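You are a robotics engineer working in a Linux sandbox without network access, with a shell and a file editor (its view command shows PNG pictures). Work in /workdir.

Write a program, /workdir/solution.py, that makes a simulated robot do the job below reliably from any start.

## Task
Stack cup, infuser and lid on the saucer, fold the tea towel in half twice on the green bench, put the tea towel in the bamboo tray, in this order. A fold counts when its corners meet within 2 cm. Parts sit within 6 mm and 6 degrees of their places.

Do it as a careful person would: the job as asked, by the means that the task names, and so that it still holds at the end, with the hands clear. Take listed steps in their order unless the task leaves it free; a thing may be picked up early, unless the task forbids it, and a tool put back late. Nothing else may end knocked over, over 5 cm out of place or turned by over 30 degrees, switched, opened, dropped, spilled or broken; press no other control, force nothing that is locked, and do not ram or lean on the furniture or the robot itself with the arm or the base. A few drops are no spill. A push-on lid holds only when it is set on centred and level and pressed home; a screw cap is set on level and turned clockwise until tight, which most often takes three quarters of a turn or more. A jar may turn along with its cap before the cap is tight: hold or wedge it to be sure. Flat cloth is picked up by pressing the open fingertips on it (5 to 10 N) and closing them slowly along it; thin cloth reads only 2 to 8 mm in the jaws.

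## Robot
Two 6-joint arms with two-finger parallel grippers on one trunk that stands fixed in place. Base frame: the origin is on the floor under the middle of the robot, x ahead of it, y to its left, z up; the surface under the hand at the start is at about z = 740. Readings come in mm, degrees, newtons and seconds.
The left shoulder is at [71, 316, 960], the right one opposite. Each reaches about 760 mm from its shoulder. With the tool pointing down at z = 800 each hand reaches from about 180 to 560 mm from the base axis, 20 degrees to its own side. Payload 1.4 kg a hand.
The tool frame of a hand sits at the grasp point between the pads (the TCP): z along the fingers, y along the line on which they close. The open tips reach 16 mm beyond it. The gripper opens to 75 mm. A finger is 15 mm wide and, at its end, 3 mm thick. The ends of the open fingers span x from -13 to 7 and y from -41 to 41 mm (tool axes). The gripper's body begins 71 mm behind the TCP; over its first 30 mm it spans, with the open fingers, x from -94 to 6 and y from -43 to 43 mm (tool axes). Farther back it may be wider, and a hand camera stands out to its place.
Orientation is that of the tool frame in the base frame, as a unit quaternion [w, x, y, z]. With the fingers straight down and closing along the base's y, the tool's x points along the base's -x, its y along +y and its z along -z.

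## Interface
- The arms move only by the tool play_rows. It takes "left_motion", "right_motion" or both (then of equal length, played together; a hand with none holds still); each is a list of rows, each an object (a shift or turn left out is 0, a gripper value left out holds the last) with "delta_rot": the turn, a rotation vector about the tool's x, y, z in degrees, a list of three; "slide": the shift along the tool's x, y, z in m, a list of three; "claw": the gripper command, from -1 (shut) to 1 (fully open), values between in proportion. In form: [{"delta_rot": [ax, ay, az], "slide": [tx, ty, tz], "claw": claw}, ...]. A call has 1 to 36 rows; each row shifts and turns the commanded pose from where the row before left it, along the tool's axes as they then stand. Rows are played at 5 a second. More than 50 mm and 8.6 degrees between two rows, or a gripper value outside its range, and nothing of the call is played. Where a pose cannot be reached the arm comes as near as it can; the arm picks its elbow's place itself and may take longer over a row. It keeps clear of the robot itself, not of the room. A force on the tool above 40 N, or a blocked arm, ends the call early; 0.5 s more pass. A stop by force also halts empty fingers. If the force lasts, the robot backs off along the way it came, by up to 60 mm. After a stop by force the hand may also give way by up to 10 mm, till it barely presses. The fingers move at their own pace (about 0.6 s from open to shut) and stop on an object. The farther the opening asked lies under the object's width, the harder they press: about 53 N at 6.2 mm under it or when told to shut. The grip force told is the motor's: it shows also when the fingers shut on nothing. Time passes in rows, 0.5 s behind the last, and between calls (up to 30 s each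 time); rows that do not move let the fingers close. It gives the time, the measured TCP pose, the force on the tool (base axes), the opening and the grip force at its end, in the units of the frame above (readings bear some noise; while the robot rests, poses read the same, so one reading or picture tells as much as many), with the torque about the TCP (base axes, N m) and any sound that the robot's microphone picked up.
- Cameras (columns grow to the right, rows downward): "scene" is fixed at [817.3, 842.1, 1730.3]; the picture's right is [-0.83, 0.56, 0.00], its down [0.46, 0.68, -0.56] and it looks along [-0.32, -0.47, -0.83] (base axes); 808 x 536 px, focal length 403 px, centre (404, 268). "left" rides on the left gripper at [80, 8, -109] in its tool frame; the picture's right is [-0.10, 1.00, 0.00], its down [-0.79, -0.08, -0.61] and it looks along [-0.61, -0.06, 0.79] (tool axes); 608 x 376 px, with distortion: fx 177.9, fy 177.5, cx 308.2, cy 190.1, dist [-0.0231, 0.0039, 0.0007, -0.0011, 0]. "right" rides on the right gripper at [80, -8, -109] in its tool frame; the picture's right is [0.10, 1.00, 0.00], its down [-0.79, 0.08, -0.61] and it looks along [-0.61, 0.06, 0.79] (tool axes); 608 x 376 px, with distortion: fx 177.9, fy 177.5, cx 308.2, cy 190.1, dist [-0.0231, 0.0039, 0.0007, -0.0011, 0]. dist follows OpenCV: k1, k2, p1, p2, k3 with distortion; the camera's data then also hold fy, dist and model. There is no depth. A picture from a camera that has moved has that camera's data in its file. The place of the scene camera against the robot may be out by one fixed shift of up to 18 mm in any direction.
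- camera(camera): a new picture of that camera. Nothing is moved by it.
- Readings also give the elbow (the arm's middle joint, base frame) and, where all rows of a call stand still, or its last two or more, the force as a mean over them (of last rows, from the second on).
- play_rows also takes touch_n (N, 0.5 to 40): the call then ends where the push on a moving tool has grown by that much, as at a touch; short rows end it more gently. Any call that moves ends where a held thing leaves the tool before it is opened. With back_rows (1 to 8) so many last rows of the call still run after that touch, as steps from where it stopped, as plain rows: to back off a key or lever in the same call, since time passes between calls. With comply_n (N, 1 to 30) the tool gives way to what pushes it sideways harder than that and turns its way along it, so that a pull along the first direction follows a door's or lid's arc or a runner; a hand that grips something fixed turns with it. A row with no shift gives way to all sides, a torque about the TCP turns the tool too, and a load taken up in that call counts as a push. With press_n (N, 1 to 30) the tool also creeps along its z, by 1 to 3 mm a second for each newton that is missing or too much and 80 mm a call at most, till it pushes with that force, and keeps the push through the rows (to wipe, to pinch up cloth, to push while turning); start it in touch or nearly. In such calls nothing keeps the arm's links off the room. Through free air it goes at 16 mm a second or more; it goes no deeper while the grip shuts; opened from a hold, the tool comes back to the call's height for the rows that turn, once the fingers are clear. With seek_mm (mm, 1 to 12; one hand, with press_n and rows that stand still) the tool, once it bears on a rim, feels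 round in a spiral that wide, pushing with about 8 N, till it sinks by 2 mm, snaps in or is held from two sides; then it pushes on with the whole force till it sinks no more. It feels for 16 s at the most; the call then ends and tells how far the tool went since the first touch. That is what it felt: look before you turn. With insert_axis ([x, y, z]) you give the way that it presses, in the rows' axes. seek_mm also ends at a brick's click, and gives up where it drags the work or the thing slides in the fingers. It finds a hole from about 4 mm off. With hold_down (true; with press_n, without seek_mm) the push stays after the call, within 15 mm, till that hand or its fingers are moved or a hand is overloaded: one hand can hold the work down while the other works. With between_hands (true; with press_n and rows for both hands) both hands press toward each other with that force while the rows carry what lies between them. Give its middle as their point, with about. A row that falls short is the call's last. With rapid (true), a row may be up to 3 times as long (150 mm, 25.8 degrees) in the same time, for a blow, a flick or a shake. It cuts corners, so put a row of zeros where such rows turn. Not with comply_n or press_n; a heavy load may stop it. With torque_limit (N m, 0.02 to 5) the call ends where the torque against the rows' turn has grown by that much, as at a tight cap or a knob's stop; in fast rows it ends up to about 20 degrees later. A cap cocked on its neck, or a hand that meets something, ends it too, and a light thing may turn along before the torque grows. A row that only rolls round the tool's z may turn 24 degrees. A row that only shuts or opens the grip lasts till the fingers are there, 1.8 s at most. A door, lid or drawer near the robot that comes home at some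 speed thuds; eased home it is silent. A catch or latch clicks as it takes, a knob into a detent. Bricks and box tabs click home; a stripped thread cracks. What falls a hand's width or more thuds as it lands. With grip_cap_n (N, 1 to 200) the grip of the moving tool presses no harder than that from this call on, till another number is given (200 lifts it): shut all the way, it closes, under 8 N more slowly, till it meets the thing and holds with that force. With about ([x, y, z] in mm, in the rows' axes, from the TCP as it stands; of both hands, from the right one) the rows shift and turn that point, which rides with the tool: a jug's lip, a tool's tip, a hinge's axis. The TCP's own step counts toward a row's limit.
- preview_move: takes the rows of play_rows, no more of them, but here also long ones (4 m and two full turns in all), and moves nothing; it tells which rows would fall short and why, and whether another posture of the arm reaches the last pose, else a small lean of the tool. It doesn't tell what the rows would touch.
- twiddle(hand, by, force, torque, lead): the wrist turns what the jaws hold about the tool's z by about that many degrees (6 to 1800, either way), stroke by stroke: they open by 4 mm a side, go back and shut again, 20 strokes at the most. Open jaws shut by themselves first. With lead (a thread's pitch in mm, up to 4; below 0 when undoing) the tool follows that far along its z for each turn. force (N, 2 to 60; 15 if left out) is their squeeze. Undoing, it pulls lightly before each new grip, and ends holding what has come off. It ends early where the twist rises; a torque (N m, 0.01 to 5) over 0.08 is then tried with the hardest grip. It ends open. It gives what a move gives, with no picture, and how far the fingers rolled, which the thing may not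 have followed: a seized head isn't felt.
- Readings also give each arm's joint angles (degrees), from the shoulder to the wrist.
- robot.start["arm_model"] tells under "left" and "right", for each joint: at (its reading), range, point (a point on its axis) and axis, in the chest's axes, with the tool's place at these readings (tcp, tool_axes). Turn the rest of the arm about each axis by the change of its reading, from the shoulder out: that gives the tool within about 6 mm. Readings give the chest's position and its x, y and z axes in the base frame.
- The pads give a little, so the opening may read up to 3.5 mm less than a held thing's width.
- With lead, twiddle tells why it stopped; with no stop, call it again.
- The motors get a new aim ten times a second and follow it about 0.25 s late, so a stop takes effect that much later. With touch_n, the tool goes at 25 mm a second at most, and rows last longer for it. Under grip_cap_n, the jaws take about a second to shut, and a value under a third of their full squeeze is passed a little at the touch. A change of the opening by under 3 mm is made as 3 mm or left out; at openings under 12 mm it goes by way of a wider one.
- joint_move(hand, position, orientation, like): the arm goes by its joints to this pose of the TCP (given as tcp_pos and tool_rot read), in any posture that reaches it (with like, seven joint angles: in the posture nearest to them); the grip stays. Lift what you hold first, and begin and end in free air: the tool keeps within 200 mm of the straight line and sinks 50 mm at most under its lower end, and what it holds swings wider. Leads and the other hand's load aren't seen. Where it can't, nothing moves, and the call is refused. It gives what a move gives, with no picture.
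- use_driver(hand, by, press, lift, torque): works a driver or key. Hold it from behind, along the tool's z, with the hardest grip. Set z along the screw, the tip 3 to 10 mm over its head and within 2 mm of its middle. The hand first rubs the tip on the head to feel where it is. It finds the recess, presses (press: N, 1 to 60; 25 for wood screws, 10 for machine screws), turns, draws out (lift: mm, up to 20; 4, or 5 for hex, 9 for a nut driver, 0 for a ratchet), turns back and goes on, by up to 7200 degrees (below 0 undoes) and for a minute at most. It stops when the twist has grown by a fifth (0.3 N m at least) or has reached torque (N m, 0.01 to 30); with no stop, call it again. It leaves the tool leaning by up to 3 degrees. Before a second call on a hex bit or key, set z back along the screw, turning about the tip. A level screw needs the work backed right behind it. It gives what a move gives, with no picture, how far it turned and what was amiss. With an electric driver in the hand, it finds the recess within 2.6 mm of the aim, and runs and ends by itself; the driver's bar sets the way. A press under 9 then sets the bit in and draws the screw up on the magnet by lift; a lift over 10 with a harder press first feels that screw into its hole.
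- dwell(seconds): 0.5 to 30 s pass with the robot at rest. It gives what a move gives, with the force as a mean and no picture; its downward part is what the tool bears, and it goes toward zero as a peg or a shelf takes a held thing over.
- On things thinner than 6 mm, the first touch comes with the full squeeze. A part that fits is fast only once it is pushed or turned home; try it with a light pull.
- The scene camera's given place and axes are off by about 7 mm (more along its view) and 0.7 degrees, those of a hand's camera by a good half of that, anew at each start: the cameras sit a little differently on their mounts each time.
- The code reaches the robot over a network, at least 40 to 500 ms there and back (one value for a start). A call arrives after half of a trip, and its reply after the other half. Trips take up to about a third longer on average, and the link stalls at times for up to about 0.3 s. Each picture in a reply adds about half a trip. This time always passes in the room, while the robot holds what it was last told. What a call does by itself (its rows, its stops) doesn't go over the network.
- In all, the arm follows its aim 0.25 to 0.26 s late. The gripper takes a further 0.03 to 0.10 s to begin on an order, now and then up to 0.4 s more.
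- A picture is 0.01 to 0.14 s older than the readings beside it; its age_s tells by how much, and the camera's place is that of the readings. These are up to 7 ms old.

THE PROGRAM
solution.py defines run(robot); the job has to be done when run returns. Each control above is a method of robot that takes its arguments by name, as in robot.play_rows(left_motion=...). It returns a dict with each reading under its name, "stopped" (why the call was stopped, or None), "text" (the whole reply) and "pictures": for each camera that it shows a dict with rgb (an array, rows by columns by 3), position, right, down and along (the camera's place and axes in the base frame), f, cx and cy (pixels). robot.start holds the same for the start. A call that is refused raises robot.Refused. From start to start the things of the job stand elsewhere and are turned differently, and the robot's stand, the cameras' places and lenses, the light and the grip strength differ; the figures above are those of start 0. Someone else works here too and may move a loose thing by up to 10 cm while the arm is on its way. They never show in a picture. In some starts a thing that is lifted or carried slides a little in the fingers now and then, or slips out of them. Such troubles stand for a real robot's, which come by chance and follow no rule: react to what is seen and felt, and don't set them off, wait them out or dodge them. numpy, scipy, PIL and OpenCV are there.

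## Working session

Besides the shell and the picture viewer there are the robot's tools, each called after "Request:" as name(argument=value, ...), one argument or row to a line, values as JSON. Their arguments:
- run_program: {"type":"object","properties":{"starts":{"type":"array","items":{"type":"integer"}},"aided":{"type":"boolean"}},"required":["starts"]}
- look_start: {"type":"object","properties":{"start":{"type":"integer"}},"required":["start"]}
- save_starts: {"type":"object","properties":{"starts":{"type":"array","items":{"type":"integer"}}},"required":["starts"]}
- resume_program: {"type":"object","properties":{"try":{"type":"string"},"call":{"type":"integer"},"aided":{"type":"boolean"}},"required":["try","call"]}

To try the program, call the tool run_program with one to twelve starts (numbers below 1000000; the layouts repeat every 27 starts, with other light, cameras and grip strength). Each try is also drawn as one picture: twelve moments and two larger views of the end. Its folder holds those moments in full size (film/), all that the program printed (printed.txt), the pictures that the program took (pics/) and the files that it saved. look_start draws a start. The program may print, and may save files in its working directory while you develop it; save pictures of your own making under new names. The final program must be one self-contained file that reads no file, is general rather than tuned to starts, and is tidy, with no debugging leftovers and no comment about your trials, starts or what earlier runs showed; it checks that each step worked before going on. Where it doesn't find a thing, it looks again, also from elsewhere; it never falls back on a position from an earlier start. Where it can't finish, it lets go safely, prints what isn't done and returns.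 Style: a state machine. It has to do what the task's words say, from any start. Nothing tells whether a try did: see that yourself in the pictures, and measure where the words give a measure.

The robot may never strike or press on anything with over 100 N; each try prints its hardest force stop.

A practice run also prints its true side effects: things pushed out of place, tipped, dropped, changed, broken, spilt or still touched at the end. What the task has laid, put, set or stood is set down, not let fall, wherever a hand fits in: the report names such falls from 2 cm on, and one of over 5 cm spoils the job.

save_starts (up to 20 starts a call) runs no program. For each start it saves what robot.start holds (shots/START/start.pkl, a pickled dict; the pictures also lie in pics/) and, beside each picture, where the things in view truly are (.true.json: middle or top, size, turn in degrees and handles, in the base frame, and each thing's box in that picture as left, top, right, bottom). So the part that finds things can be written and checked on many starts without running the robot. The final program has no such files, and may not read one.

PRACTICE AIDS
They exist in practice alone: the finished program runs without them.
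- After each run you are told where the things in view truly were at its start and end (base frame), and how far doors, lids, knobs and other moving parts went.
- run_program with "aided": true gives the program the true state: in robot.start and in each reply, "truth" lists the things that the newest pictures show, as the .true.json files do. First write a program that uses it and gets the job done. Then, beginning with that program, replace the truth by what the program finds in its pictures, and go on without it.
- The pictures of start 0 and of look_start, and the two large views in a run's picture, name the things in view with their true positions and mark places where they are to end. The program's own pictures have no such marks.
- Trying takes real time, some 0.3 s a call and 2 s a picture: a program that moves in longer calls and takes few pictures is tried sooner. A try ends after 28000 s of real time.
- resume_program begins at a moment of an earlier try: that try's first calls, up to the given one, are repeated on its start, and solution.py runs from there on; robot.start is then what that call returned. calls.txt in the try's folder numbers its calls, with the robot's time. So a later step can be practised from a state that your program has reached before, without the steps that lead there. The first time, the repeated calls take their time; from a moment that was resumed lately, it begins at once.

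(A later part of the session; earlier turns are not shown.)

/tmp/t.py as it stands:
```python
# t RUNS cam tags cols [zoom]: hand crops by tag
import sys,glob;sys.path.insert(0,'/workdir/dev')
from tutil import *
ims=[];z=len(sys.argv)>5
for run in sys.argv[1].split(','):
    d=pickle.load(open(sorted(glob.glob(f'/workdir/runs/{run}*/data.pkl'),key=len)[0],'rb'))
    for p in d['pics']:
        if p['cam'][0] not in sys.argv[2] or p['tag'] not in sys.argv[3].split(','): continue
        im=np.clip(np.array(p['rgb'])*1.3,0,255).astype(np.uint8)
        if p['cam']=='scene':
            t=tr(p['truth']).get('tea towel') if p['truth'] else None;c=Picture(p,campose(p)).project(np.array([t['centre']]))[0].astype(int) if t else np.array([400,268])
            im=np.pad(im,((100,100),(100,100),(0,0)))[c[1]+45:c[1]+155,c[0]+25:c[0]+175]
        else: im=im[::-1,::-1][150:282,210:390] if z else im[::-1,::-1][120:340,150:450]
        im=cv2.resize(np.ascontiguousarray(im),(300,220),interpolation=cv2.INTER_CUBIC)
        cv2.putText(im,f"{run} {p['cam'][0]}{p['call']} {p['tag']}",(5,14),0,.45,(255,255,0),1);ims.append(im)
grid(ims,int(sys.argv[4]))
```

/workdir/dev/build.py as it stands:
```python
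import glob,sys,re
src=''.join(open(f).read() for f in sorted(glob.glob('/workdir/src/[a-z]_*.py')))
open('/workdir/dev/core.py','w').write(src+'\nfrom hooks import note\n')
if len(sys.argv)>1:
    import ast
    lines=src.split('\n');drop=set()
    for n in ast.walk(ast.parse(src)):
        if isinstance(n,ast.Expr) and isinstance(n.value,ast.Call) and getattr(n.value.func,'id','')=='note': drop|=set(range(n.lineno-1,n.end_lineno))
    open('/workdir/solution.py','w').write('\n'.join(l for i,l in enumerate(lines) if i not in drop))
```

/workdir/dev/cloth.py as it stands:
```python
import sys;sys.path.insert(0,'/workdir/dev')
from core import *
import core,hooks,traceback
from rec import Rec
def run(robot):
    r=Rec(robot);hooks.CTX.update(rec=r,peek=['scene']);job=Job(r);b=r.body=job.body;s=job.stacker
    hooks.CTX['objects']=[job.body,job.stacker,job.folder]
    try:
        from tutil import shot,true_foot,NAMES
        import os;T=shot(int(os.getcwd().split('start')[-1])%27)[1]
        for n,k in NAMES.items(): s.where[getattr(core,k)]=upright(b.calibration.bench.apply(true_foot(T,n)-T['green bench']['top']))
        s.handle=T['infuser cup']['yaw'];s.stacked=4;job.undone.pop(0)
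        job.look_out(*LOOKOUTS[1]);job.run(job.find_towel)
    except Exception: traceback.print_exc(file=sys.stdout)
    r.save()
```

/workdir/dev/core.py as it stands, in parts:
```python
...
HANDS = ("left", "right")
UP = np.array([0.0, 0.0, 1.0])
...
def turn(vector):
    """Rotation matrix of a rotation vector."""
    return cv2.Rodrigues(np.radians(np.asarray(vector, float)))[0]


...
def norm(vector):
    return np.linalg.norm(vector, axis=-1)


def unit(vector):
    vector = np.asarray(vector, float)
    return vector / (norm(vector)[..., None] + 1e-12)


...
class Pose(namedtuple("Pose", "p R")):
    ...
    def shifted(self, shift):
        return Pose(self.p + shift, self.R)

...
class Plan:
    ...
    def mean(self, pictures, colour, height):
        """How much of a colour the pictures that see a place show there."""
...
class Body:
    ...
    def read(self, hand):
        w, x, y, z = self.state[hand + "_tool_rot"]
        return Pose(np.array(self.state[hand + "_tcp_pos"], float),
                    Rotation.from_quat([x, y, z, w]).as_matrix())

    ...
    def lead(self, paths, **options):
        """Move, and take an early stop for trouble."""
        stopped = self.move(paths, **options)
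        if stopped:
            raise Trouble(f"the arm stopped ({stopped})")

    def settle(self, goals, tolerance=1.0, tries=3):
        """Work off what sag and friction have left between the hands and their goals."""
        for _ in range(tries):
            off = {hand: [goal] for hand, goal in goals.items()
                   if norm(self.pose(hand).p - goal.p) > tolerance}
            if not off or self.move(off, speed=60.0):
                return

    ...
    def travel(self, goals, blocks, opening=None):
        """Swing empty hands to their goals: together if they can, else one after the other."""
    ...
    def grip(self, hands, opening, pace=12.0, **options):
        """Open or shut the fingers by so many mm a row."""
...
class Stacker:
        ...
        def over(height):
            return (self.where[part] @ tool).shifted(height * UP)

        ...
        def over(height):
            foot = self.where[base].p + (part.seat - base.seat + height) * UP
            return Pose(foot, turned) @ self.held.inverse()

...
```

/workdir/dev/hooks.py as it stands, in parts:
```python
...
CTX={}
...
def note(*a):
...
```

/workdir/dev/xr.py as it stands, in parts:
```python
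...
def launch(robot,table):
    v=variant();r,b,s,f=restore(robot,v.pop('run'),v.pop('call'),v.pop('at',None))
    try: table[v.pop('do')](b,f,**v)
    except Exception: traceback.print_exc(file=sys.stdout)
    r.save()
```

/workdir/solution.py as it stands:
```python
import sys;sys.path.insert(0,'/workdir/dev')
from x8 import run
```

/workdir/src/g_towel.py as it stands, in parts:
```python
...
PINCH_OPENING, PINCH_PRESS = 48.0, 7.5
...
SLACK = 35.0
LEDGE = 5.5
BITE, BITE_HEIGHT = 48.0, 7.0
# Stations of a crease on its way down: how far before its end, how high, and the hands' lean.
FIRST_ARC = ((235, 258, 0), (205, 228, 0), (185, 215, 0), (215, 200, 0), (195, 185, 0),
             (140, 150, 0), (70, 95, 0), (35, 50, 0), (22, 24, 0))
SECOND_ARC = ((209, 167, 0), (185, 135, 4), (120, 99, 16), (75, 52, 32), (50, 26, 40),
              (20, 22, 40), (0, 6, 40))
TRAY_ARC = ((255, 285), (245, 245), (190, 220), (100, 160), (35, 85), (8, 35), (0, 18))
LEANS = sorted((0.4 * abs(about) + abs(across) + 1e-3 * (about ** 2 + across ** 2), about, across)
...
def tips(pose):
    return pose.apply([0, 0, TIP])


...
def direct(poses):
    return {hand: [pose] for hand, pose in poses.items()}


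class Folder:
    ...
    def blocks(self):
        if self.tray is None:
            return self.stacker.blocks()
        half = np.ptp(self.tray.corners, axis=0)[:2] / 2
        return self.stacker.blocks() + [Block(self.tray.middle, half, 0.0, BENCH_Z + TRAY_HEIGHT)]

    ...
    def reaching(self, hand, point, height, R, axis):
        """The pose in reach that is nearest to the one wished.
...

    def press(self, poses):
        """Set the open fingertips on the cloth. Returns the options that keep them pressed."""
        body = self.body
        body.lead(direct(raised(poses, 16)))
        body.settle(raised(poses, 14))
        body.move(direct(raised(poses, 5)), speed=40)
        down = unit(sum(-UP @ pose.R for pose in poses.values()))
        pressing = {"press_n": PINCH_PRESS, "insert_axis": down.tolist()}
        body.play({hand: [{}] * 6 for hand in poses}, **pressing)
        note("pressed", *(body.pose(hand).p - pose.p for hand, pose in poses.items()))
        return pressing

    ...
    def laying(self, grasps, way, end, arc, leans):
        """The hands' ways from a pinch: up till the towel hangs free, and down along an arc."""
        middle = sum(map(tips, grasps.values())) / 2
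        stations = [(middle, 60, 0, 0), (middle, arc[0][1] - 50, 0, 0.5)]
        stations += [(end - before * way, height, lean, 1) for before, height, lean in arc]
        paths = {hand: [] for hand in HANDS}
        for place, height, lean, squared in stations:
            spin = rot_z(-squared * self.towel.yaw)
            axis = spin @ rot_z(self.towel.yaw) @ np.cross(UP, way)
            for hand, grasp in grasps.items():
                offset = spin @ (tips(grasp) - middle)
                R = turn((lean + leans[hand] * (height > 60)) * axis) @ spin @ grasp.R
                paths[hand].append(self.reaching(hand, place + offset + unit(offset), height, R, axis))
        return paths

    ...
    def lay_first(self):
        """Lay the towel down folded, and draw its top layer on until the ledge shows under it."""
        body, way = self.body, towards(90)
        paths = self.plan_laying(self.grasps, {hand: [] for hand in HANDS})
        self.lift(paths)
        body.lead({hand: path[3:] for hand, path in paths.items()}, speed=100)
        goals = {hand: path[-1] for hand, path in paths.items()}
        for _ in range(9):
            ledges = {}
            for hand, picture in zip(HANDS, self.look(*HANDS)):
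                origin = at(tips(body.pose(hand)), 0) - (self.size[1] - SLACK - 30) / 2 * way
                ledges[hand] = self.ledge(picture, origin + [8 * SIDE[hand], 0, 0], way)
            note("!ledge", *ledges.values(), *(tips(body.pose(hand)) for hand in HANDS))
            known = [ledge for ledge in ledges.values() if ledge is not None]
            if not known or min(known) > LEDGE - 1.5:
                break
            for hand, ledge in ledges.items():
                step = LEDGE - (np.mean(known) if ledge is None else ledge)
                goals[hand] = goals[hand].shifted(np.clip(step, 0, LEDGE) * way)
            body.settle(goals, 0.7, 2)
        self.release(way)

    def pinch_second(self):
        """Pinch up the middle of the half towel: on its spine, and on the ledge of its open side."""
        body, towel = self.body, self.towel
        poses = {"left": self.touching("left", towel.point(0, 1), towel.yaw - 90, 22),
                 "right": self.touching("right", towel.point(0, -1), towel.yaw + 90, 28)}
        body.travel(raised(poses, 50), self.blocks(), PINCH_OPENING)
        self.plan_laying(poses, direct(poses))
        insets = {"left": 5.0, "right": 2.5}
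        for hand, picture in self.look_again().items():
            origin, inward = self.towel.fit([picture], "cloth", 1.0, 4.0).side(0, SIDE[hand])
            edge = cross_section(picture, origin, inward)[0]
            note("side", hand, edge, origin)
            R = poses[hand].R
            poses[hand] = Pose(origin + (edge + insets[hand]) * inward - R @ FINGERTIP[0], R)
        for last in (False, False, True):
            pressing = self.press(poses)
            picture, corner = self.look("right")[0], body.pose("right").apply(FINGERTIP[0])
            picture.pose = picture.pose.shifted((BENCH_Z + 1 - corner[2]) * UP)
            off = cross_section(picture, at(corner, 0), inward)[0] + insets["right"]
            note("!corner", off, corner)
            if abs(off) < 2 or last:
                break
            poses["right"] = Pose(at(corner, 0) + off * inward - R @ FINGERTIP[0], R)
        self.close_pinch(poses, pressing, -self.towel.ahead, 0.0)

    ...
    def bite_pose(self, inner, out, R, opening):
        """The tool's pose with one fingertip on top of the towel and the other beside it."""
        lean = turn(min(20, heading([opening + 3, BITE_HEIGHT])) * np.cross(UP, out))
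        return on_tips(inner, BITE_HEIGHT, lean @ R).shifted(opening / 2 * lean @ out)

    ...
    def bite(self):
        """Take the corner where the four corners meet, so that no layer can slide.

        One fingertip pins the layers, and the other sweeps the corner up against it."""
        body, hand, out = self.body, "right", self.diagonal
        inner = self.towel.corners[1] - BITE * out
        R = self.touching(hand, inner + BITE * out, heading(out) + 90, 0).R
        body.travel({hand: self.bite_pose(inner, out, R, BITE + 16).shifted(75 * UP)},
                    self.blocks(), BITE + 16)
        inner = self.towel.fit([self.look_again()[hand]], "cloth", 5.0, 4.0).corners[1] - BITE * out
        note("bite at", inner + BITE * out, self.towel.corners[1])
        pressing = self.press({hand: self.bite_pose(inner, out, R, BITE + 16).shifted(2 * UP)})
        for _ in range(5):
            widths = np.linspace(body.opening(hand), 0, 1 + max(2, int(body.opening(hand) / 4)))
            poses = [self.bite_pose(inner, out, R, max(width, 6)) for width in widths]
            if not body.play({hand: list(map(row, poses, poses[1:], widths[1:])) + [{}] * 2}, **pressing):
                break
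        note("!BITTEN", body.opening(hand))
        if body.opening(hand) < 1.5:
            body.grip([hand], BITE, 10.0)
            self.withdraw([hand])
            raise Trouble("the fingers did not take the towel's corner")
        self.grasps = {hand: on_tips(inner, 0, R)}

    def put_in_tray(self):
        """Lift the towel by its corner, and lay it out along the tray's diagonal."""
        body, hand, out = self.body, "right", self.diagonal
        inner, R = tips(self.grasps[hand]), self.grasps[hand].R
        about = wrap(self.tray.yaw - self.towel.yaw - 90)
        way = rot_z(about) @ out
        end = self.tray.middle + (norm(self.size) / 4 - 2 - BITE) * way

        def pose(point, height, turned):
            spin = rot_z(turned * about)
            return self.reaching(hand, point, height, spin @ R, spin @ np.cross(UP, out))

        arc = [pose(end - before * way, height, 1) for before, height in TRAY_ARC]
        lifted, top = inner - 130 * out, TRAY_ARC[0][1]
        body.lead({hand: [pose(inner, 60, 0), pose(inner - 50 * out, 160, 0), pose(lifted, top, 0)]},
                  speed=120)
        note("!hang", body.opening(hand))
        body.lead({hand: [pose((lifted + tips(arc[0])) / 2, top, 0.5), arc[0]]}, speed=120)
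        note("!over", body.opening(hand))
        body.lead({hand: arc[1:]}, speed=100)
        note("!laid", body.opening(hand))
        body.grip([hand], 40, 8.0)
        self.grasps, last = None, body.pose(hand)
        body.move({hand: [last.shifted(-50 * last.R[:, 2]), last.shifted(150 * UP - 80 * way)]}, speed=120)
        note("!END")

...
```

```bash
cd /workdir; python3 - <<'E'
import re
p='src/g_towel.py';s=open(p).read()
s=s.replace('''LEDGE = 5.5
BITE, BITE_HEIGHT = 48.0, 7.0''','''LEDGE = {"left": 9.0, "right": 2.0}
BITE, BITE_HEIGHT, BITE_PRESS = 60.0, 4.0, 14.0''')
s=s.replace('''FIRST_ARC = ((235, 258, 0), (205, 228, 0), (185, 215, 0), (215, 200, 0), (195, 185, 0),
             (140, 150, 0), (70, 95, 0), (35, 50, 0), (22, 24, 0))''','''FIRST_ARC = ((235, 258, 0), (205, 228, 0), (185, 215, 0), (215, 206, 0), (197, 187, 0),
             (140, 150, 0), (75, 95, 0), (42, 50, 0), (30, 24, 0))''')
s=s.replace('''TRAY_ARC = ((255, 285), (245, 245), (190, 220), (100, 160), (35, 85), (8, 35), (0, 18))''','''TRAY_ARC = ((274, 278), (259, 234), (207, 211), (120, 153), (54, 81), (25, 35), (0, 14))''')
s=s.replace('''    def press(self, poses):''','''    def press(self, poses, force=PINCH_PRESS):''').replace('{"press_n": PINCH_PRESS,','{"press_n": force,')
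s=s.replace('''        body.lead({hand: path[3:] for hand, path in paths.items()}, speed=100)
        goals = {hand: path[-1] for hand, path in paths.items()}
        for _ in range(9):''','''        for station in zip(*(path[3:] for path in paths.values())):
            goals = dict(zip(paths, station))
            body.lead(direct(goals), speed=100)
            note("!station", *(tips(body.pose(hand)) for hand in HANDS))
        for _ in range(12):''')
s=s.replace('''            known = [ledge for ledge in ledges.values() if ledge is not None]
            if not known or min(known) > LEDGE - 1.5:
                break
            for hand, ledge in ledges.items():
                step = LEDGE - (np.mean(known) if ledge is None else ledge)
                goals[hand] = goals[hand].shifted(np.clip(step, 0, LEDGE) * way)
            body.settle(goals, 0.7, 2)''','''            known = [ledge for ledge in ledges.values() if ledge is not None]
            steps = {hand: LEDGE[hand] - (np.mean(known) if ledge is None else ledge)
                     for hand, ledge in ledges.items() if known}
            if max(steps.values(), default=0) < 1.2:
                break
            for hand, step in steps.items():
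                goals[hand] = goals[hand].shifted((step > 0.7) * np.clip(step, 3, 6) * way)
            body.settle(goals, 0.7, 2)''')
s=s.replace('''        body.travel({hand: self.bite_pose(inner, out, R, BITE + 16).shifted(75 * UP)},
                    self.blocks(), BITE + 16)''','''        body.travel({hand: self.bite_pose(inner, out, R, BITE + 14).shifted(75 * UP)},
                    self.blocks(), BITE + 14)''')
s=s.replace('''self.bite_pose(inner, out, R, BITE + 16).shifted(2 * UP)})''','''self.bite_pose(inner, out, R, BITE + 14).shifted(2 * UP)}, BITE_PRESS)''')
s=s.replace("end = self.tray.middle + (norm(self.size) / 4 - 2 - BITE) * way","end = self.tray.middle + (norm(self.size) / 4 + 10 - BITE) * way")
s=s.replace('''        body.grip([hand], 40, 8.0)
        self.grasps, last''','''        body.grip([hand], 40, 8.0)
        note("!open")
        self.grasps, last''')
open(p,'w').write(s)
E
python3 dev/build.py; sed -i "s/peek=\['scene'\]);job=Job(r);b=r.body/peek=['right','scene']);job=Job(r);b=r.body/" dev/cloth.py
printf "import sys;sys.path.insert(0,'/workdir/dev')\nfrom cloth import run\n" > solution.py; grep -n "'d=60\|d=60" runs/1{08,09,12,13,14}*/printed.txt | head
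```

```text
runs/109_start8/printed.txt:1:VARIANT dict(run='106_start8',call=235,do='carry',corner=1,mode='diag',d=60,h=4,F=14,drag=10,fwd=0)
runs/112_start8/printed.txt:1:VARIANT dict(run='106_start8',call=235,do='carry',corner=1,d=60,h=4,F=14,drag=0,fwd=-5,endh=48,opn=70,pace=14)
runs/113_start8/printed.txt:1:VARIANT dict(run='106_start8',call=235,do='carry',corner=1,d=60,h=2.5,F=14,drag=10,fwd=0,endh=28,lean=35,opn=60,pace=10)
```

Request:
run_program(
  starts=[17,8],
  aided=true,
)

```text
start 17: the program ran to its end; ended at 194 s after 195 calls; force stops 0; side effects: none; picture: runs/123_start17/film.png
truly, at the start (base frame, mm): saucer middle [460.0, 343.0, 748.0], turned -80.0 degrees; infuser cup middle [242.0, 377.0, 776.0], turned 62.0 degrees; steel infuser middle [599.0, 383.0, 769.0], turned 141.0 degrees; cup lid middle [731.0, 358.0, 755.0], turned 56.0 degrees; tea towel middle [378.0, -3.0, 741.0], its own corners [[230.0, -234.0, 741.0], [540.0, -228.0, 741.0], [529.0, 230.0, 741.0], [215.0, 221.0, 743.0]], 99% lying open; green bench top [545.0, 0.0, 740.0], turned -90.0 degrees; linen tray top [395.0, -370.0, 745.0], turned -90.0 degrees; bamboo tray middle [395.0, -370.0, 755.0], turned -90.0 degrees
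truly, at the end (base frame, mm): saucer middle [460.0, 343.0, 748.0], turned -80.0 degrees; infuser cup middle [242.0, 377.0, 776.0], turned 62.0 degrees; steel infuser middle [599.0, 383.0, 769.0], turned 141.0 degrees; cup lid middle [731.0, 358.0, 755.0], turned 56.0 degrees; tea towel middle [426.0, -296.0, 756.0], its own corners [[443.0, -253.0, 745.0], [301.0, -418.0, 746.0], [302.0, -426.0, 746.0], [439.0, -244.0, 741.0]], 36% lying open; green bench top [545.0, 0.0, 740.0], turned -90.0 degrees; linen tray top [395.0, -370.0, 745.0], turned -90.0 degrees; bamboo tray middle [395.0, -370.0, 755.0], turned -90.0 degrees
[9 6] !FOUND 0 [380,-3] yaw 1.4 d[310,309] w[459,458] || [[232,-234,741],[542,-227,741],[530,231,741],[216,221,743]] top 752.0
slide_towel: the towel is not where it was
[21 14] !FOUND 0 [381,-4] yaw 1.4 d[310,309] w[459,460] || [[232,-234,741],[542,-228,741],[530,230,741],[216,221,743]] top 752.0
[40 32] !FOUND 0 [454,-5] yaw 1.6 d[317,317] w[454,457] || [[303,-235,741],[619,-229,741],[605,230,741],[291,218,743]] top 743.0
[59 53] PINCHED [2.4,1.8] [0.4,-2.7]
[118 94] !FOUND 1 [451,-66] yaw 0.9 d[329,319] w[229,220] || HALF [-13,14,1] [-14,18,2] at [[302,-185],[616,-175]] top 759.0
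[148 125] PINCHED [1.8,3.0] [0.1,-7.9]
[161 144] !FOUND 2 [416,-72] yaw -0.9 d[177,156] w[218,225] || GAP 38.1 [[-7,4,-1],[2,2,0],[20,6,-1],[-14,-11,1]] at [484,-175,742] top 768.0
[173 164] !BITTEN 3.30 || GAP 38.0 [[1,-7,-3],[-6,8,6],[3,19,-2],[2,-19,-2]] at [468,-158,744] top 767.0
[188 189] !END || HALF [4,-9,4] [-1,8,0] at [[442,-244],[306,-427]] top 789.0
not done: put the towel in the tray

start 8: the program ran to its end; ended at 208 s after 226 calls; force stops 0; side effects: none; picture: runs/123_start8/film.png
truly, at the start (base frame, mm): saucer middle [486.0, 256.0, 748.0], turned -90.0 degrees; infuser cup middle [264.0, 371.0, 776.0], turned -104.0 degrees; steel infuser middle [743.0, 234.0, 769.0], turned 163.0 degrees; cup lid middle [476.0, 386.0, 755.0], turned -95.0 degrees; tea towel middle [397.0, -30.0, 741.0], its own corners [[229.0, -247.0, 741.0], [539.0, -268.0, 741.0], [567.0, 189.0, 741.0], [254.0, 207.0, 743.0]], 99% lying open; green bench top [545.0, -50.0, 740.0], turned -90.0 degrees; linen tray top [395.0, -420.0, 745.0], turned -90.0 degrees; bamboo tray middle [395.0, -420.0, 755.0], turned -90.0 degrees
truly, at the end (base frame, mm): saucer middle [486.0, 256.0, 748.0], turned -90.0 degrees; infuser cup middle [264.0, 371.0, 776.0], turned -104.0 degrees; steel infuser middle [743.0, 234.0, 769.0], turned 163.0 degrees; cup lid middle [476.0, 386.0, 755.0], turned -95.0 degrees; tea towel middle [435.0, -45.0, 746.0], its own corners [[484.0, -175.0, 741.0], [481.0, -183.0, 741.0], [568.0, -106.0, 741.0], [442.0, -68.0, 741.0]], 34% lying open; green bench top [545.0, -50.0, 740.0], turned -90.0 degrees; linen tray top [395.0, -420.0, 745.0], turned -90.0 degrees; bamboo tray middle [395.0, -420.0, 755.0],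 turned -90.0 degrees
[9 6] !FOUND 0 [391,-28] yaw -3.6 d[311,309] w[458,462] || [[222,-245,741],[532,-267,741],[560,190,741],[247,209,743]] top 752.0
[29 24] !FOUND 0 [459,-54] yaw -3.4 d[317,315] w[455,455] || [[289,-271,741],[602,-293,741],[630,164,741],[314,181,743]] top 743.0
[49 46] PINCHED [2.3,2.3] [3.9,-1.1]
[114 89] !FOUND 1 [450,-61] yaw 0.2 d[327,319] w[235,229] || HALF [-10,14,2] [-12,17,1] at [[297,-181],[613,-176]] top 758.0
[144 124] PINCHED [4.4,2.5] [2.2,-9.8]
[157 142] !FOUND 2 [424,-43] yaw 0.0 d[209,174] w[257,279] || HALF [42,-107,0] [-86,-76,0] at [[435,-67],[560,-106]] top 774.0
the towel's corners may not meet
move_towel: the towel is not where it was
[169 150] !FOUND 2 [425,-43] yaw -0.7 d[208,176] w[261,276] || HALF [42,-107,0] [-86,-76,0] at [[435,-67],[560,-106]] top 774.0
the towel's corners may not meet
[183 168] !BITTEN 0.00 || HALF [42,-107,0] [-87,-77,0] at [[435,-67],[561,-105]] top 774.0
move_towel: the fingers did not take the towel's corner
[193 176] !FOUND 2 [432,-43] yaw 3.9 d[261,160] w[260,295] || HALF [42,-107,0] [-87,-77,0] at [[435,-67],[561,-105]] top 774.0
the towel's corners may not meet
[209 195] !BITTEN 0.00 || HALF [42,-107,0] [-87,-77,0] at [[435,-67],[561,-105]] top 774.0
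move_towel: the fingers did not take the towel's corner
[219 203] !FOUND 2 [432,-49] yaw 6.4 d[268,163] w[233,302] || HALF [42,-107,0] [-87,-77,0] at [[435,-67],[561,-105]] top 774.0
the towel's corners may not meet
move_towel: the towel is not where it was
not done: put the towel in the tray
```

```bash
cd /workdir; for s in 17 8; do grep -E "station|ledge|easing|FOUND 1|corner|PINCHED" runs/123_start$s/notes.txt | cut -c1-200; echo; done; python3 /tmp/t.py 123_start17 r station,ledge 5
```

```text
[46 36] easing [452.6,40.0,0.0] {'left': 15, 'right': -5.0} [-0.7,13.2,20.7,13.6,13.6,13.6,13.6,13.6,13.6,-0.0,-0.0] [-0.8,-14.8,-4.2,-4.2,-4.2,-4.2,-4.2,-4.2,-4.2,-0.0,-0.0]
[59 53] PINCHED [2.4,1.8] [0.4,-2.7] 40.68 [460,-4] yaw 2.5 d[318,318] w[416,416] || err [[-3,0],[0,2],[2,-2],[0,-1]] top 757.0
[62 53] easing [452.6,40.0,0.0] {'left': 30, 'right': -10.0} [-0.7,26.6,26.9,26.9,26.9,26.9,26.9,26.9,26.9,-0.0,-0.0] [-0.8,-19.0,-8.5,-8.5,-8.5,-8.5,-8.5,-8.5,-8.5,-0.0,-0.0]
[64 60] !station [326.0,-166.7,965.2] [575.2,-163.6,968.3] || HALF [-5,16,30] [-9,14,23] at [[296,-191],[611,-170]] top 978.0
[67 62] !station [328.0,-144.9,954.0] [578.7,-145.3,956.8] || HALF [-5,32,19] [-9,20,13] at [[300,-189],[616,-170]] top 968.0
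[70 63] !station [326.5,-177.7,949.0] [578.9,-173.7,942.2] || HALF [-5,10,16] [-14,19,2] at [[292,-193],[607,-168]] top 960.0
[73 65] !station [325.1,-158.0,924.8] [577.4,-155.3,929.2] || HALF [-5,-6,0] [-13,19,2] at [[298,-192],[612,-172]] top 940.0
[76 67] !station [327.4,-100.3,889.8] [580.9,-99.0,889.5] || HALF [-7,-3,2] [-13,19,2] at [[301,-190],[614,-174]] top 901.0
[79 70] !station [327.1,-38.0,835.1] [581.0,-33.8,835.2] || HALF [-6,-3,2] [-12,19,2] at [[302,-186],[615,-175]] top 846.0
[82 72] !station [328.1,-5.8,792.1] [581.3,0.7,791.3] || HALF [-4,-1,2] [-15,24,2] at [[302,-185],[616,-175]] top 804.0
[85 74] !station [325.9,8.9,765.1] [579.7,10.1,764.5] || HALF [-4,-1,2] [-15,24,2] at [[302,-185],[616,-175]] top 777.0
[89 74] !ledge 1.28 1.99 [325.9,9.2,765.2] [579.1,10.3,763.5] || HALF [-4,-1,2] [-15,24,2] at [[302,-185],[616,-175]] top 777.0
[95 78] !ledge 2.03 2.64 [326.5,16.1,763.0] [578.9,11.7,763.4] || HALF [-8,5,1] [-14,23,2] at [[302,-185],[616,-175]] top 775.0
[101 82] !ledge 6.18 2.86 [326.5,20.6,764.0] [578.3,12.0,763.2] || HALF [-10,10,2] [-13,21,2] at [[302,-185],[616,-175]] top 776.0
[107 85] !ledge 8.77 2.33 [325.1,24.6,763.6] [577.6,11.1,762.7] || HALF [-13,14,1] [-14,18,2] at [[302,-185],[616,-175]] top 775.0
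[118 94] !FOUND 1 [451,-66] yaw 0.9 d[329,319] w[229,220] || HALF [-13,14,1] [-14,18,2] at [[302,-185],[616,-175]] top 759.0
[123 100] easing [339.0,-66.4,0.0] {'left': 0, 'right': 0} [0.3,0.2,11.1,3.7,14.8,29.4,36.6,36.6,36.6] [-0.4,-0.2,3.5,3.5,14.1,27.9,34.6,34.6,31.3]
[133 108] !corner -4.27 [451.0,-175.8,741.4] || HALF [-13,14,1] [-14,18,2] at [[302,-185],[616,-175]] top 759.0
[142 116] !corner -0.55 [451.8,-178.6,740.7] || HALF [-13,14,1] [-14,18,2] at [[302,-185],[616,-175]] top 759.0
[148 125] PINCHED [1.8,3.0] [0.1,-7.9] 31.03 [452,-64] yaw 1.8 d[301,290] w[223,220] || HALF [-16,15,0] [-16,15,1] at [[324,-185],[605,-172]] top 768.0
[149 125] easing [339.0,-66.9,0.0] {'left': 0, 'right': 0} [0.3,0.1,11.0,3.6,14.7,29.4,36.5,36.5,36.5] [-0.4,-0.2,3.6,3.6,14.2,28.0,34.7,34.7,31.3]

[36 29] easing [452.0,40.0,0.0] {'left': 30, 'right': -10.0} [1.4,27.7,26.9,26.9,26.9,26.9,26.9,26.9,26.9,-0.0,-0.0] [1.8,-7.6,-8.5,-8.5,-8.5,-8.5,-8.5,-8.5,-8.5,-0.0,-0.0]
[49 46] PINCHED [2.3,2.3] [3.9,-1.1] 38.18 [464,-53] yaw -2.5 d[319,318] w[417,418] || err [[-3,3],[1,1],[1,-2],[0,3]] top 758.0
[52 46] easing [452.0,40.0,0.0] {'left': 30, 'right': -10.0} [1.4,27.7,26.9,26.9,26.9,26.9,26.9,26.9,26.9,-0.1,-0.1] [1.8,-11.0,-8.6,-8.6,-8.6,-8.6,-8.6,-8.6,-8.6,-0.1,-0.1]
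[54 52] !station [323.8,-165.4,966.0] [575.3,-164.1,967.5] || HALF [-3,0,32] [-8,13,23] at [[290,-185],[607,-174]] top 978.0
[57 54] !station [327.2,-146.4,954.9] [580.1,-143.1,957.7] || HALF [-3,24,21] [-8,22,14] at [[296,-183],[613,-173]] top 968.0
[60 56] !station [325.2,-177.7,949.6] [578.6,-173.8,943.1] || HALF [-4,11,18] [-13,21,2] at [[288,-189],[603,-171]] top 961.0
[63 58] !station [325.6,-158.2,923.8] [578.8,-154.9,928.8] || HALF [-1,1,2] [-12,20,2] at [[294,-189],[607,-175]] top 939.0
[66 60] !station [324.5,-102.3,889.4] [578.8,-98.2,889.5] || HALF [-4,-2,2] [-11,20,2] at [[295,-187],[609,-176]] top 901.0
[69 62] !station [326.6,-37.1,835.5] [581.1,-34.8,834.7] || HALF [-4,0,2] [-11,20,2] at [[297,-184],[611,-177]] top 846.0
[72 64] !station [326.1,-5.8,792.2] [581.6,1.8,791.3] || HALF [-3,1,1] [-12,21,2] at [[297,-183],[612,-177]] top 805.0
[75 66] !station [325.1,8.3,764.0] [580.4,10.5,764.0] || HALF [-3,1,1] [-12,21,2] at [[297,-183],[612,-177]] top 777.0
[79 66] !ledge 2.34 8.22 [325.2,8.5,763.8] [579.8,10.6,762.9] || HALF [-3,1,1] [-12,21,2] at [[297,-183],[612,-177]] top 777.0
[85 70] !ledge 2.83 6.68 [323.7,15.7,763.6] [577.1,10.8,759.9] || HALF [-4,2,1] [-12,21,2] at [[297,-183],[612,-176]] top 776.0
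[91 73] !ledge 4.56 4.22 [325.4,19.9,764.1] [579.3,11.6,763.4] || HALF [-6,7,1] [-12,20,2] at [[296,-181],[612,-176]] top 777.0
[97 76] !ledge 7.70 3.12 [325.8,25.7,764.3] [579.0,11.8,763.4] || HALF [-8,11,1] [-12,19,2] at [[297,-181],[613,-176]] top 777.0
[103 80] !ledge 10.41 2.94 [324.8,28.8,763.5] [578.7,12.0,763.5] || HALF [-9,14,2] [-12,17,1] at [[297,-181],[613,-176]] top 777.0
[114 89] !FOUND 1 [450,-61] yaw 0.2 d[327,319] w[235,229] || HALF [-10,14,2] [-12,17,1] at [[297,-181],[613,-176]] top 758.0
[119 94] easing [339.0,-60.8,0.0] {'left': 0, 'right': 0} [0.1,0.0,11.1,3.7,14.8,29.4,36.6,36.6,36.6] [-0.1,-0.0,3.5,3.5,14.1,27.9,34.6,34.6,31.3]
[129 102] !corner -4.19 [448.0,-176.0,741.0] || HALF [-10,14,2] [-12,17,1] at [[297,-181],[613,-176]] top 758.0
[138 110] !corner -0.79 [447.2,-179.4,740.8] || HALF [-10,14,2] [-12,17,1] at [[297,-181],[613,-176]] top 758.0
[144 124] PINCHED [4.4,2.5] [2.2,-9.8] 32.49 [452,-63] yaw 1.4 d[298,290] w[222,226] || HALF [-15,15,0] [-9,1,2] at [[323,-185],[602,-175]] top 768.0
[145 124] easing [339.0,-65.4,0.0] {'left': 0, 'right': 0} [0.1,-0.1,10.9,3.5,14.6,29.2,36.4,36.4,36.4] [-0.1,0.1,3.8,3.8,14.3,28.1,34.8,34.8,31.5]
```

View /tmp/a.png

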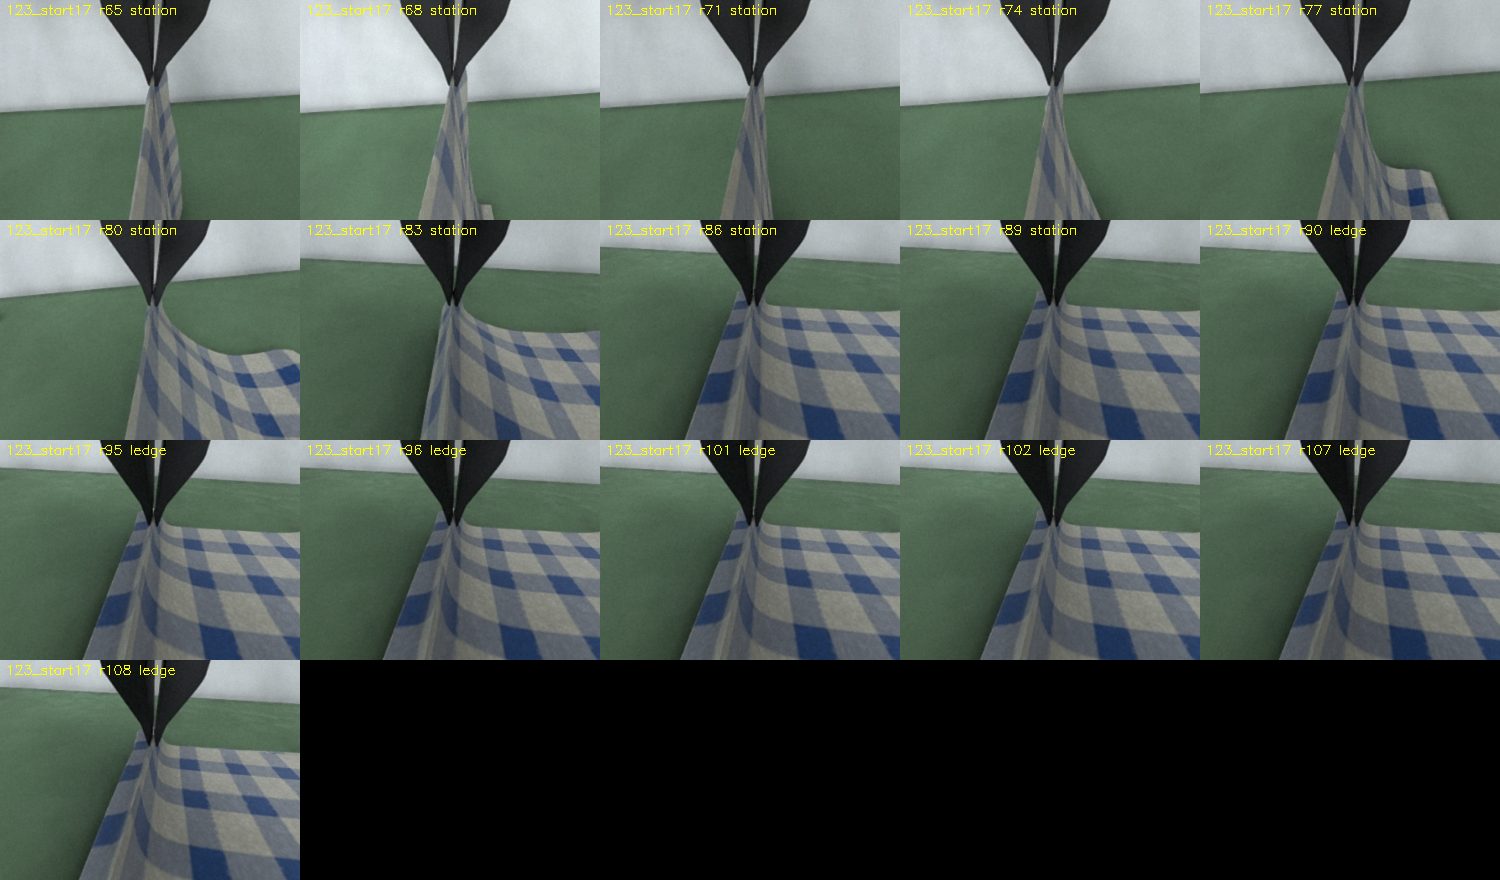

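```bash
cd /workdir
python3 - <<'E'
p='src/g_towel.py';s=open(p).read()
s=s.replace('LEDGE = {"left": 9.0, "right": 2.0}','LEDGE = {"left": 4.5, "right": 4.5}\nFAR_LIFT = 9.0\nLEDGE_TILT, LEDGE_INSET = 28, 2.5')
s=s.replace('(185, 215, 0), (215, 206, 0), (197, 187, 0),','(187, 215, 0), (220, 208, 0), (202, 187, 0),')
s=s.replace('''                R = turn((lean + leans[hand] * (height > 60)) * axis) @ spin @ grasp.R
                paths[hand].append(self.reaching(hand, place + offset + unit(offset), height, R, axis))''','''                R = turn((lean + leans[hand] * (height > 60)) * axis) @ spin @ grasp.R
                lift = FAR_LIFT * (hand == "right" and not self.folds and height > 180)
                paths[hand].append(self.reaching(hand, place + offset + unit(offset), height + lift, R, axis))''')
s=s.replace('towel.yaw + 90, 28)}','towel.yaw + 90, LEDGE_TILT)}').replace('"right": 2.5}','"right": LEDGE_INSET}')
s=s.replace('note("!station"','note("station"')
open(p,'w').write(s)
E
python3 dev/build.py
cat > dev/x9.py <<'E'
from xr import *
def go(b,f,st,cams=None,**over):
    for k,v in over.items(): assert hasattr(core,k),k;setattr(core,k,v)
    if cams is not None: hooks.CTX['peek']=cams
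    for s in st.split():
        getattr(f,s)()
        if s=='survey': hooks.note('!FOUND',f.folds,f.towel)
def run(robot): launch(robot,globals())
E
printf "import sys;sys.path.insert(0,'/workdir/dev')\nfrom x9 import run\n" > solution.py
echo "dict(run='123_start17',call=59,do='go',st='lay_first survey')" > dev/queue.txt; sed -n 55,64p runs/123_start17/calls.txt | cut -c1-150
```

```text
55 45.2 s play_rows
56 52.6 s play_rows
57 52.8 s camera
58 53.1 s camera
59 53.5 s camera
60 54.0 s preview_move
61 54.3 s preview_move
62 54.6 s preview_move
63 58.5 s play_rows
64 59.7 s play_rows
```

Request:
resume_program(
  try="123_start17",
  call=59,
  aided=true,
)

```text
start 17: the program ran to its end; ended at 54 s after 0 calls; force stops 0; side effects: tea towel is still touched; picture: runs/124_start17/film.png
truly, at the start (base frame, mm): saucer middle [460.0, 343.0, 748.0], turned -80.0 degrees; infuser cup middle [242.0, 377.0, 776.0], turned 62.0 degrees; steel infuser middle [599.0, 383.0, 769.0], turned 141.0 degrees; cup lid middle [731.0, 358.0, 755.0], turned 56.0 degrees; tea towel middle [378.0, -3.0, 741.0], its own corners [[230.0, -234.0, 741.0], [540.0, -228.0, 741.0], [529.0, 230.0, 741.0], [215.0, 221.0, 743.0]], 99% lying open; green bench top [545.0, 0.0, 740.0], turned -90.0 degrees; linen tray top [395.0, -370.0, 745.0], turned -90.0 degrees; bamboo tray middle [395.0, -370.0, 755.0], turned -90.0 degrees
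truly, at the end (base frame, mm): saucer middle [460.0, 343.0, 748.0], turned -80.0 degrees; infuser cup middle [242.0, 377.0, 776.0], turned 62.0 degrees; steel infuser middle [599.0, 383.0, 769.0], turned 141.0 degrees; cup lid middle [731.0, 358.0, 755.0], turned 56.0 degrees; tea towel middle [458.0, -6.0, 741.0], its own corners [[311.0, -219.0, 741.0], [625.0, -206.0, 741.0], [607.0, 213.0, 741.0], [291.0, 198.0, 743.0]], 93% lying open; green bench top [545.0, 0.0, 740.0], turned -90.0 degrees; linen tray top [395.0, -370.0, 745.0], turned -90.0 degrees; bamboo tray middle [395.0, -370.0, 755.0], turned -90.0 degrees
VARIANT dict(run='123_start17',call=59,do='go',st='lay_first survey')
Traceback (most recent call last):
  File "/workdir/dev/xr.py", line 25, in launch
    try: table[v.pop('do')](b,f,**v)
         ~~~~~~~~~~~~~~~~~~^^^^^^^^^
  File "/workdir/dev/x9.py", line 6, in go
    getattr(f,s)()
    ~~~~~~~~~~~~^^
  File "/workdir/dev/core.py", line 1628, in lay_first
    paths = self.plan_laying(self.grasps, {hand: [] for hand in HANDS})
  File "/workdir/dev/core.py", line 1552, in plan_laying
    paths = self.laying(grasps, *way)
  File "/workdir/dev/core.py", line 1525, in laying
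    middle = sum(map(tips, grasps.values())) / 2
                           ^^^^^^^^^^^^^
AttributeError: 'NoneType' object has no attribute 'values'
```

```bash
cd /workdir; d=$(ls -d runs/* | tail -1); echo $d; grep -E "station|ledge|easing|FOUND 1|corner|PINCHED" $d/notes.txt | cut -c1-200
```

```text
runs/124_start17grep: runs/124_start17/notes.txt: No such file or directory
```

```bash
cd /workdir; echo "dict(run='123_start17',call=59,at=62,do='go',st='lay_first survey')" > dev/queue.txt
```

```text
(no output)
```

Request:
resume_program(
  try="123_start17",
  call=59,
  aided=true,
)

```text
start 17: the program ran to its end; ended at 109 s after 75 calls; force stops 0; side effects: none; picture: runs/125_start17/film.png
truly, at the start (base frame, mm): saucer middle [460.0, 343.0, 748.0], turned -80.0 degrees; infuser cup middle [242.0, 377.0, 776.0], turned 62.0 degrees; steel infuser middle [599.0, 383.0, 769.0], turned 141.0 degrees; cup lid middle [731.0, 358.0, 755.0], turned 56.0 degrees; tea towel middle [378.0, -3.0, 741.0], its own corners [[230.0, -234.0, 741.0], [540.0, -228.0, 741.0], [529.0, 230.0, 741.0], [215.0, 221.0, 743.0]], 99% lying open; green bench top [545.0, 0.0, 740.0], turned -90.0 degrees; linen tray top [395.0, -370.0, 745.0], turned -90.0 degrees; bamboo tray middle [395.0, -370.0, 755.0], turned -90.0 degrees
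truly, at the end (base frame, mm): saucer middle [460.0, 343.0, 748.0], turned -80.0 degrees; infuser cup middle [242.0, 377.0, 776.0], turned 62.0 degrees; steel infuser middle [599.0, 383.0, 769.0], turned 141.0 degrees; cup lid middle [731.0, 358.0, 755.0], turned 56.0 degrees; tea towel middle [453.0, -61.0, 742.0], its own corners [[298.0, -174.0, 743.0], [613.0, -161.0, 743.0], [623.0, -161.0, 741.0], [308.0, -187.0, 741.0]], 52% lying open; green bench top [545.0, 0.0, 740.0], turned -90.0 degrees; linen tray top [395.0, -370.0, 745.0], turned -90.0 degrees; bamboo tray middle [395.0, -370.0, 755.0], turned -90.0 degrees
VARIANT dict(run='123_start17',call=59,at=62,do='go',st='lay_first survey')
[133 108] !FOUND 1 [456,-61] yaw 4.4 d[328,319] w[228,224] || HALF [-10,13,2] [-10,0,2] at [[311,-188],[626,-161]] top 755.0
```

```bash
cd /workdir; d=$(ls -d runs/* | tail -1); echo $d; grep -E "station|ledge|easing|FOUND 1|corner|PINCHED" $d/notes.txt | cut -c1-200
```

```text
runs/125_start17
[62 54] easing [452.6,40.0,0.0] {'left': 30, 'right': -10.0} [-0.7,26.6,26.9,26.9,26.9,26.9,26.9,26.9,26.9,-0.0,-0.0] [-0.8,-19.0,-8.5,-8.5,-8.5,-8.5,-8.5,-8.5,-8.5,-0.0,-0.0]
[64 60] station [327.3,-165.4,964.7] [576.3,-163.9,975.4]
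[65 61] station [327.3,-148.7,954.7] [577.9,-146.9,963.7]
[66 62] station [326.0,-182.0,951.8] [578.0,-179.0,955.3]
[67 64] station [326.1,-162.7,923.9] [578.5,-160.8,938.2]
[68 65] station [326.7,-100.9,889.7] [580.4,-99.3,889.5]
[69 67] station [327.0,-37.6,835.3] [581.2,-33.4,836.5]
[70 69] station [328.3,-5.4,791.6] [581.5,0.5,789.7]
[71 70] station [325.8,8.3,764.9] [579.0,11.4,764.6]
[73 70] !ledge 0.83 1.96 [325.8,8.6,765.0] [578.6,11.6,763.8] || HALF [-8,0,1] [-9,-6,1] at [[311,-188],[626,-161]] top 777.0
[78 73] !ledge 1.49 1.77 [325.8,13.1,764.4] [578.8,14.3,762.7] || HALF [-11,5,1] [-10,-6,1] at [[311,-188],[626,-161]] top 776.0
[83 76] !ledge 1.92 1.81 [326.3,14.9,763.9] [578.7,17.9,765.7] || HALF [-11,6,2] [-10,-7,1] at [[311,-188],[626,-161]] top 777.0
[87 78] !ledge 4.53 1.64 [326.6,18.0,764.0] [578.8,20.4,764.3] || HALF [-12,9,2] [-11,-7,1] at [[311,-188],[626,-161]] top 776.0
[92 81] !ledge 5.19 1.71 [326.4,18.4,763.6] [578.9,22.8,763.4] || HALF [-12,9,2] [-12,-7,1] at [[311,-187],[626,-161]] top 776.0
[97 84] !ledge 6.88 2.29 [326.4,18.2,763.7] [578.6,26.8,765.9] || HALF [-11,11,2] [-12,-5,2] at [[311,-187],[626,-161]] top 777.0
[102 87] !ledge 7.19 2.87 [326.0,18.4,763.7] [577.8,28.5,760.8] || HALF [-10,12,2] [-11,-3,2] at [[311,-187],[626,-161]] top 776.0
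[106 89] !ledge 7.10 2.65 [326.0,18.6,763.7] [577.7,28.5,760.7] || HALF [-10,12,2] [-11,-3,2] at [[311,-187],[626,-161]] top 776.0
[110 91] !ledge 7.33 2.48 [326.0,18.7,763.6] [577.3,29.3,760.8] || HALF [-10,12,2] [-11,-3,2] at [[311,-187],[626,-161]] top 776.0
[114 93] !ledge 7.18 2.28 [326.0,18.8,763.6] [577.6,30.4,761.5] || HALF [-10,12,2] [-11,-3,2] at [[311,-187],[626,-161]] top 776.0
[118 95] !ledge 7.24 2.53 [326.0,19.0,763.6] [576.9,31.7,763.6] || HALF [-10,12,2] [-11,-2,2] at [[311,-187],[626,-161]] top 776.0
[122 97] !ledge 7.88 2.28 [325.9,19.1,763.7] [576.5,32.7,764.1] || HALF [-10,12,2] [-11,-1,2] at [[311,-187],[626,-161]] top 776.0
[133 108] !FOUND 1 [456,-61] yaw 4.4 d[328,319] w[228,224] || HALF [-10,13,2] [-10,0,2] at [[311,-188],[626,-161]] top 755.0
```

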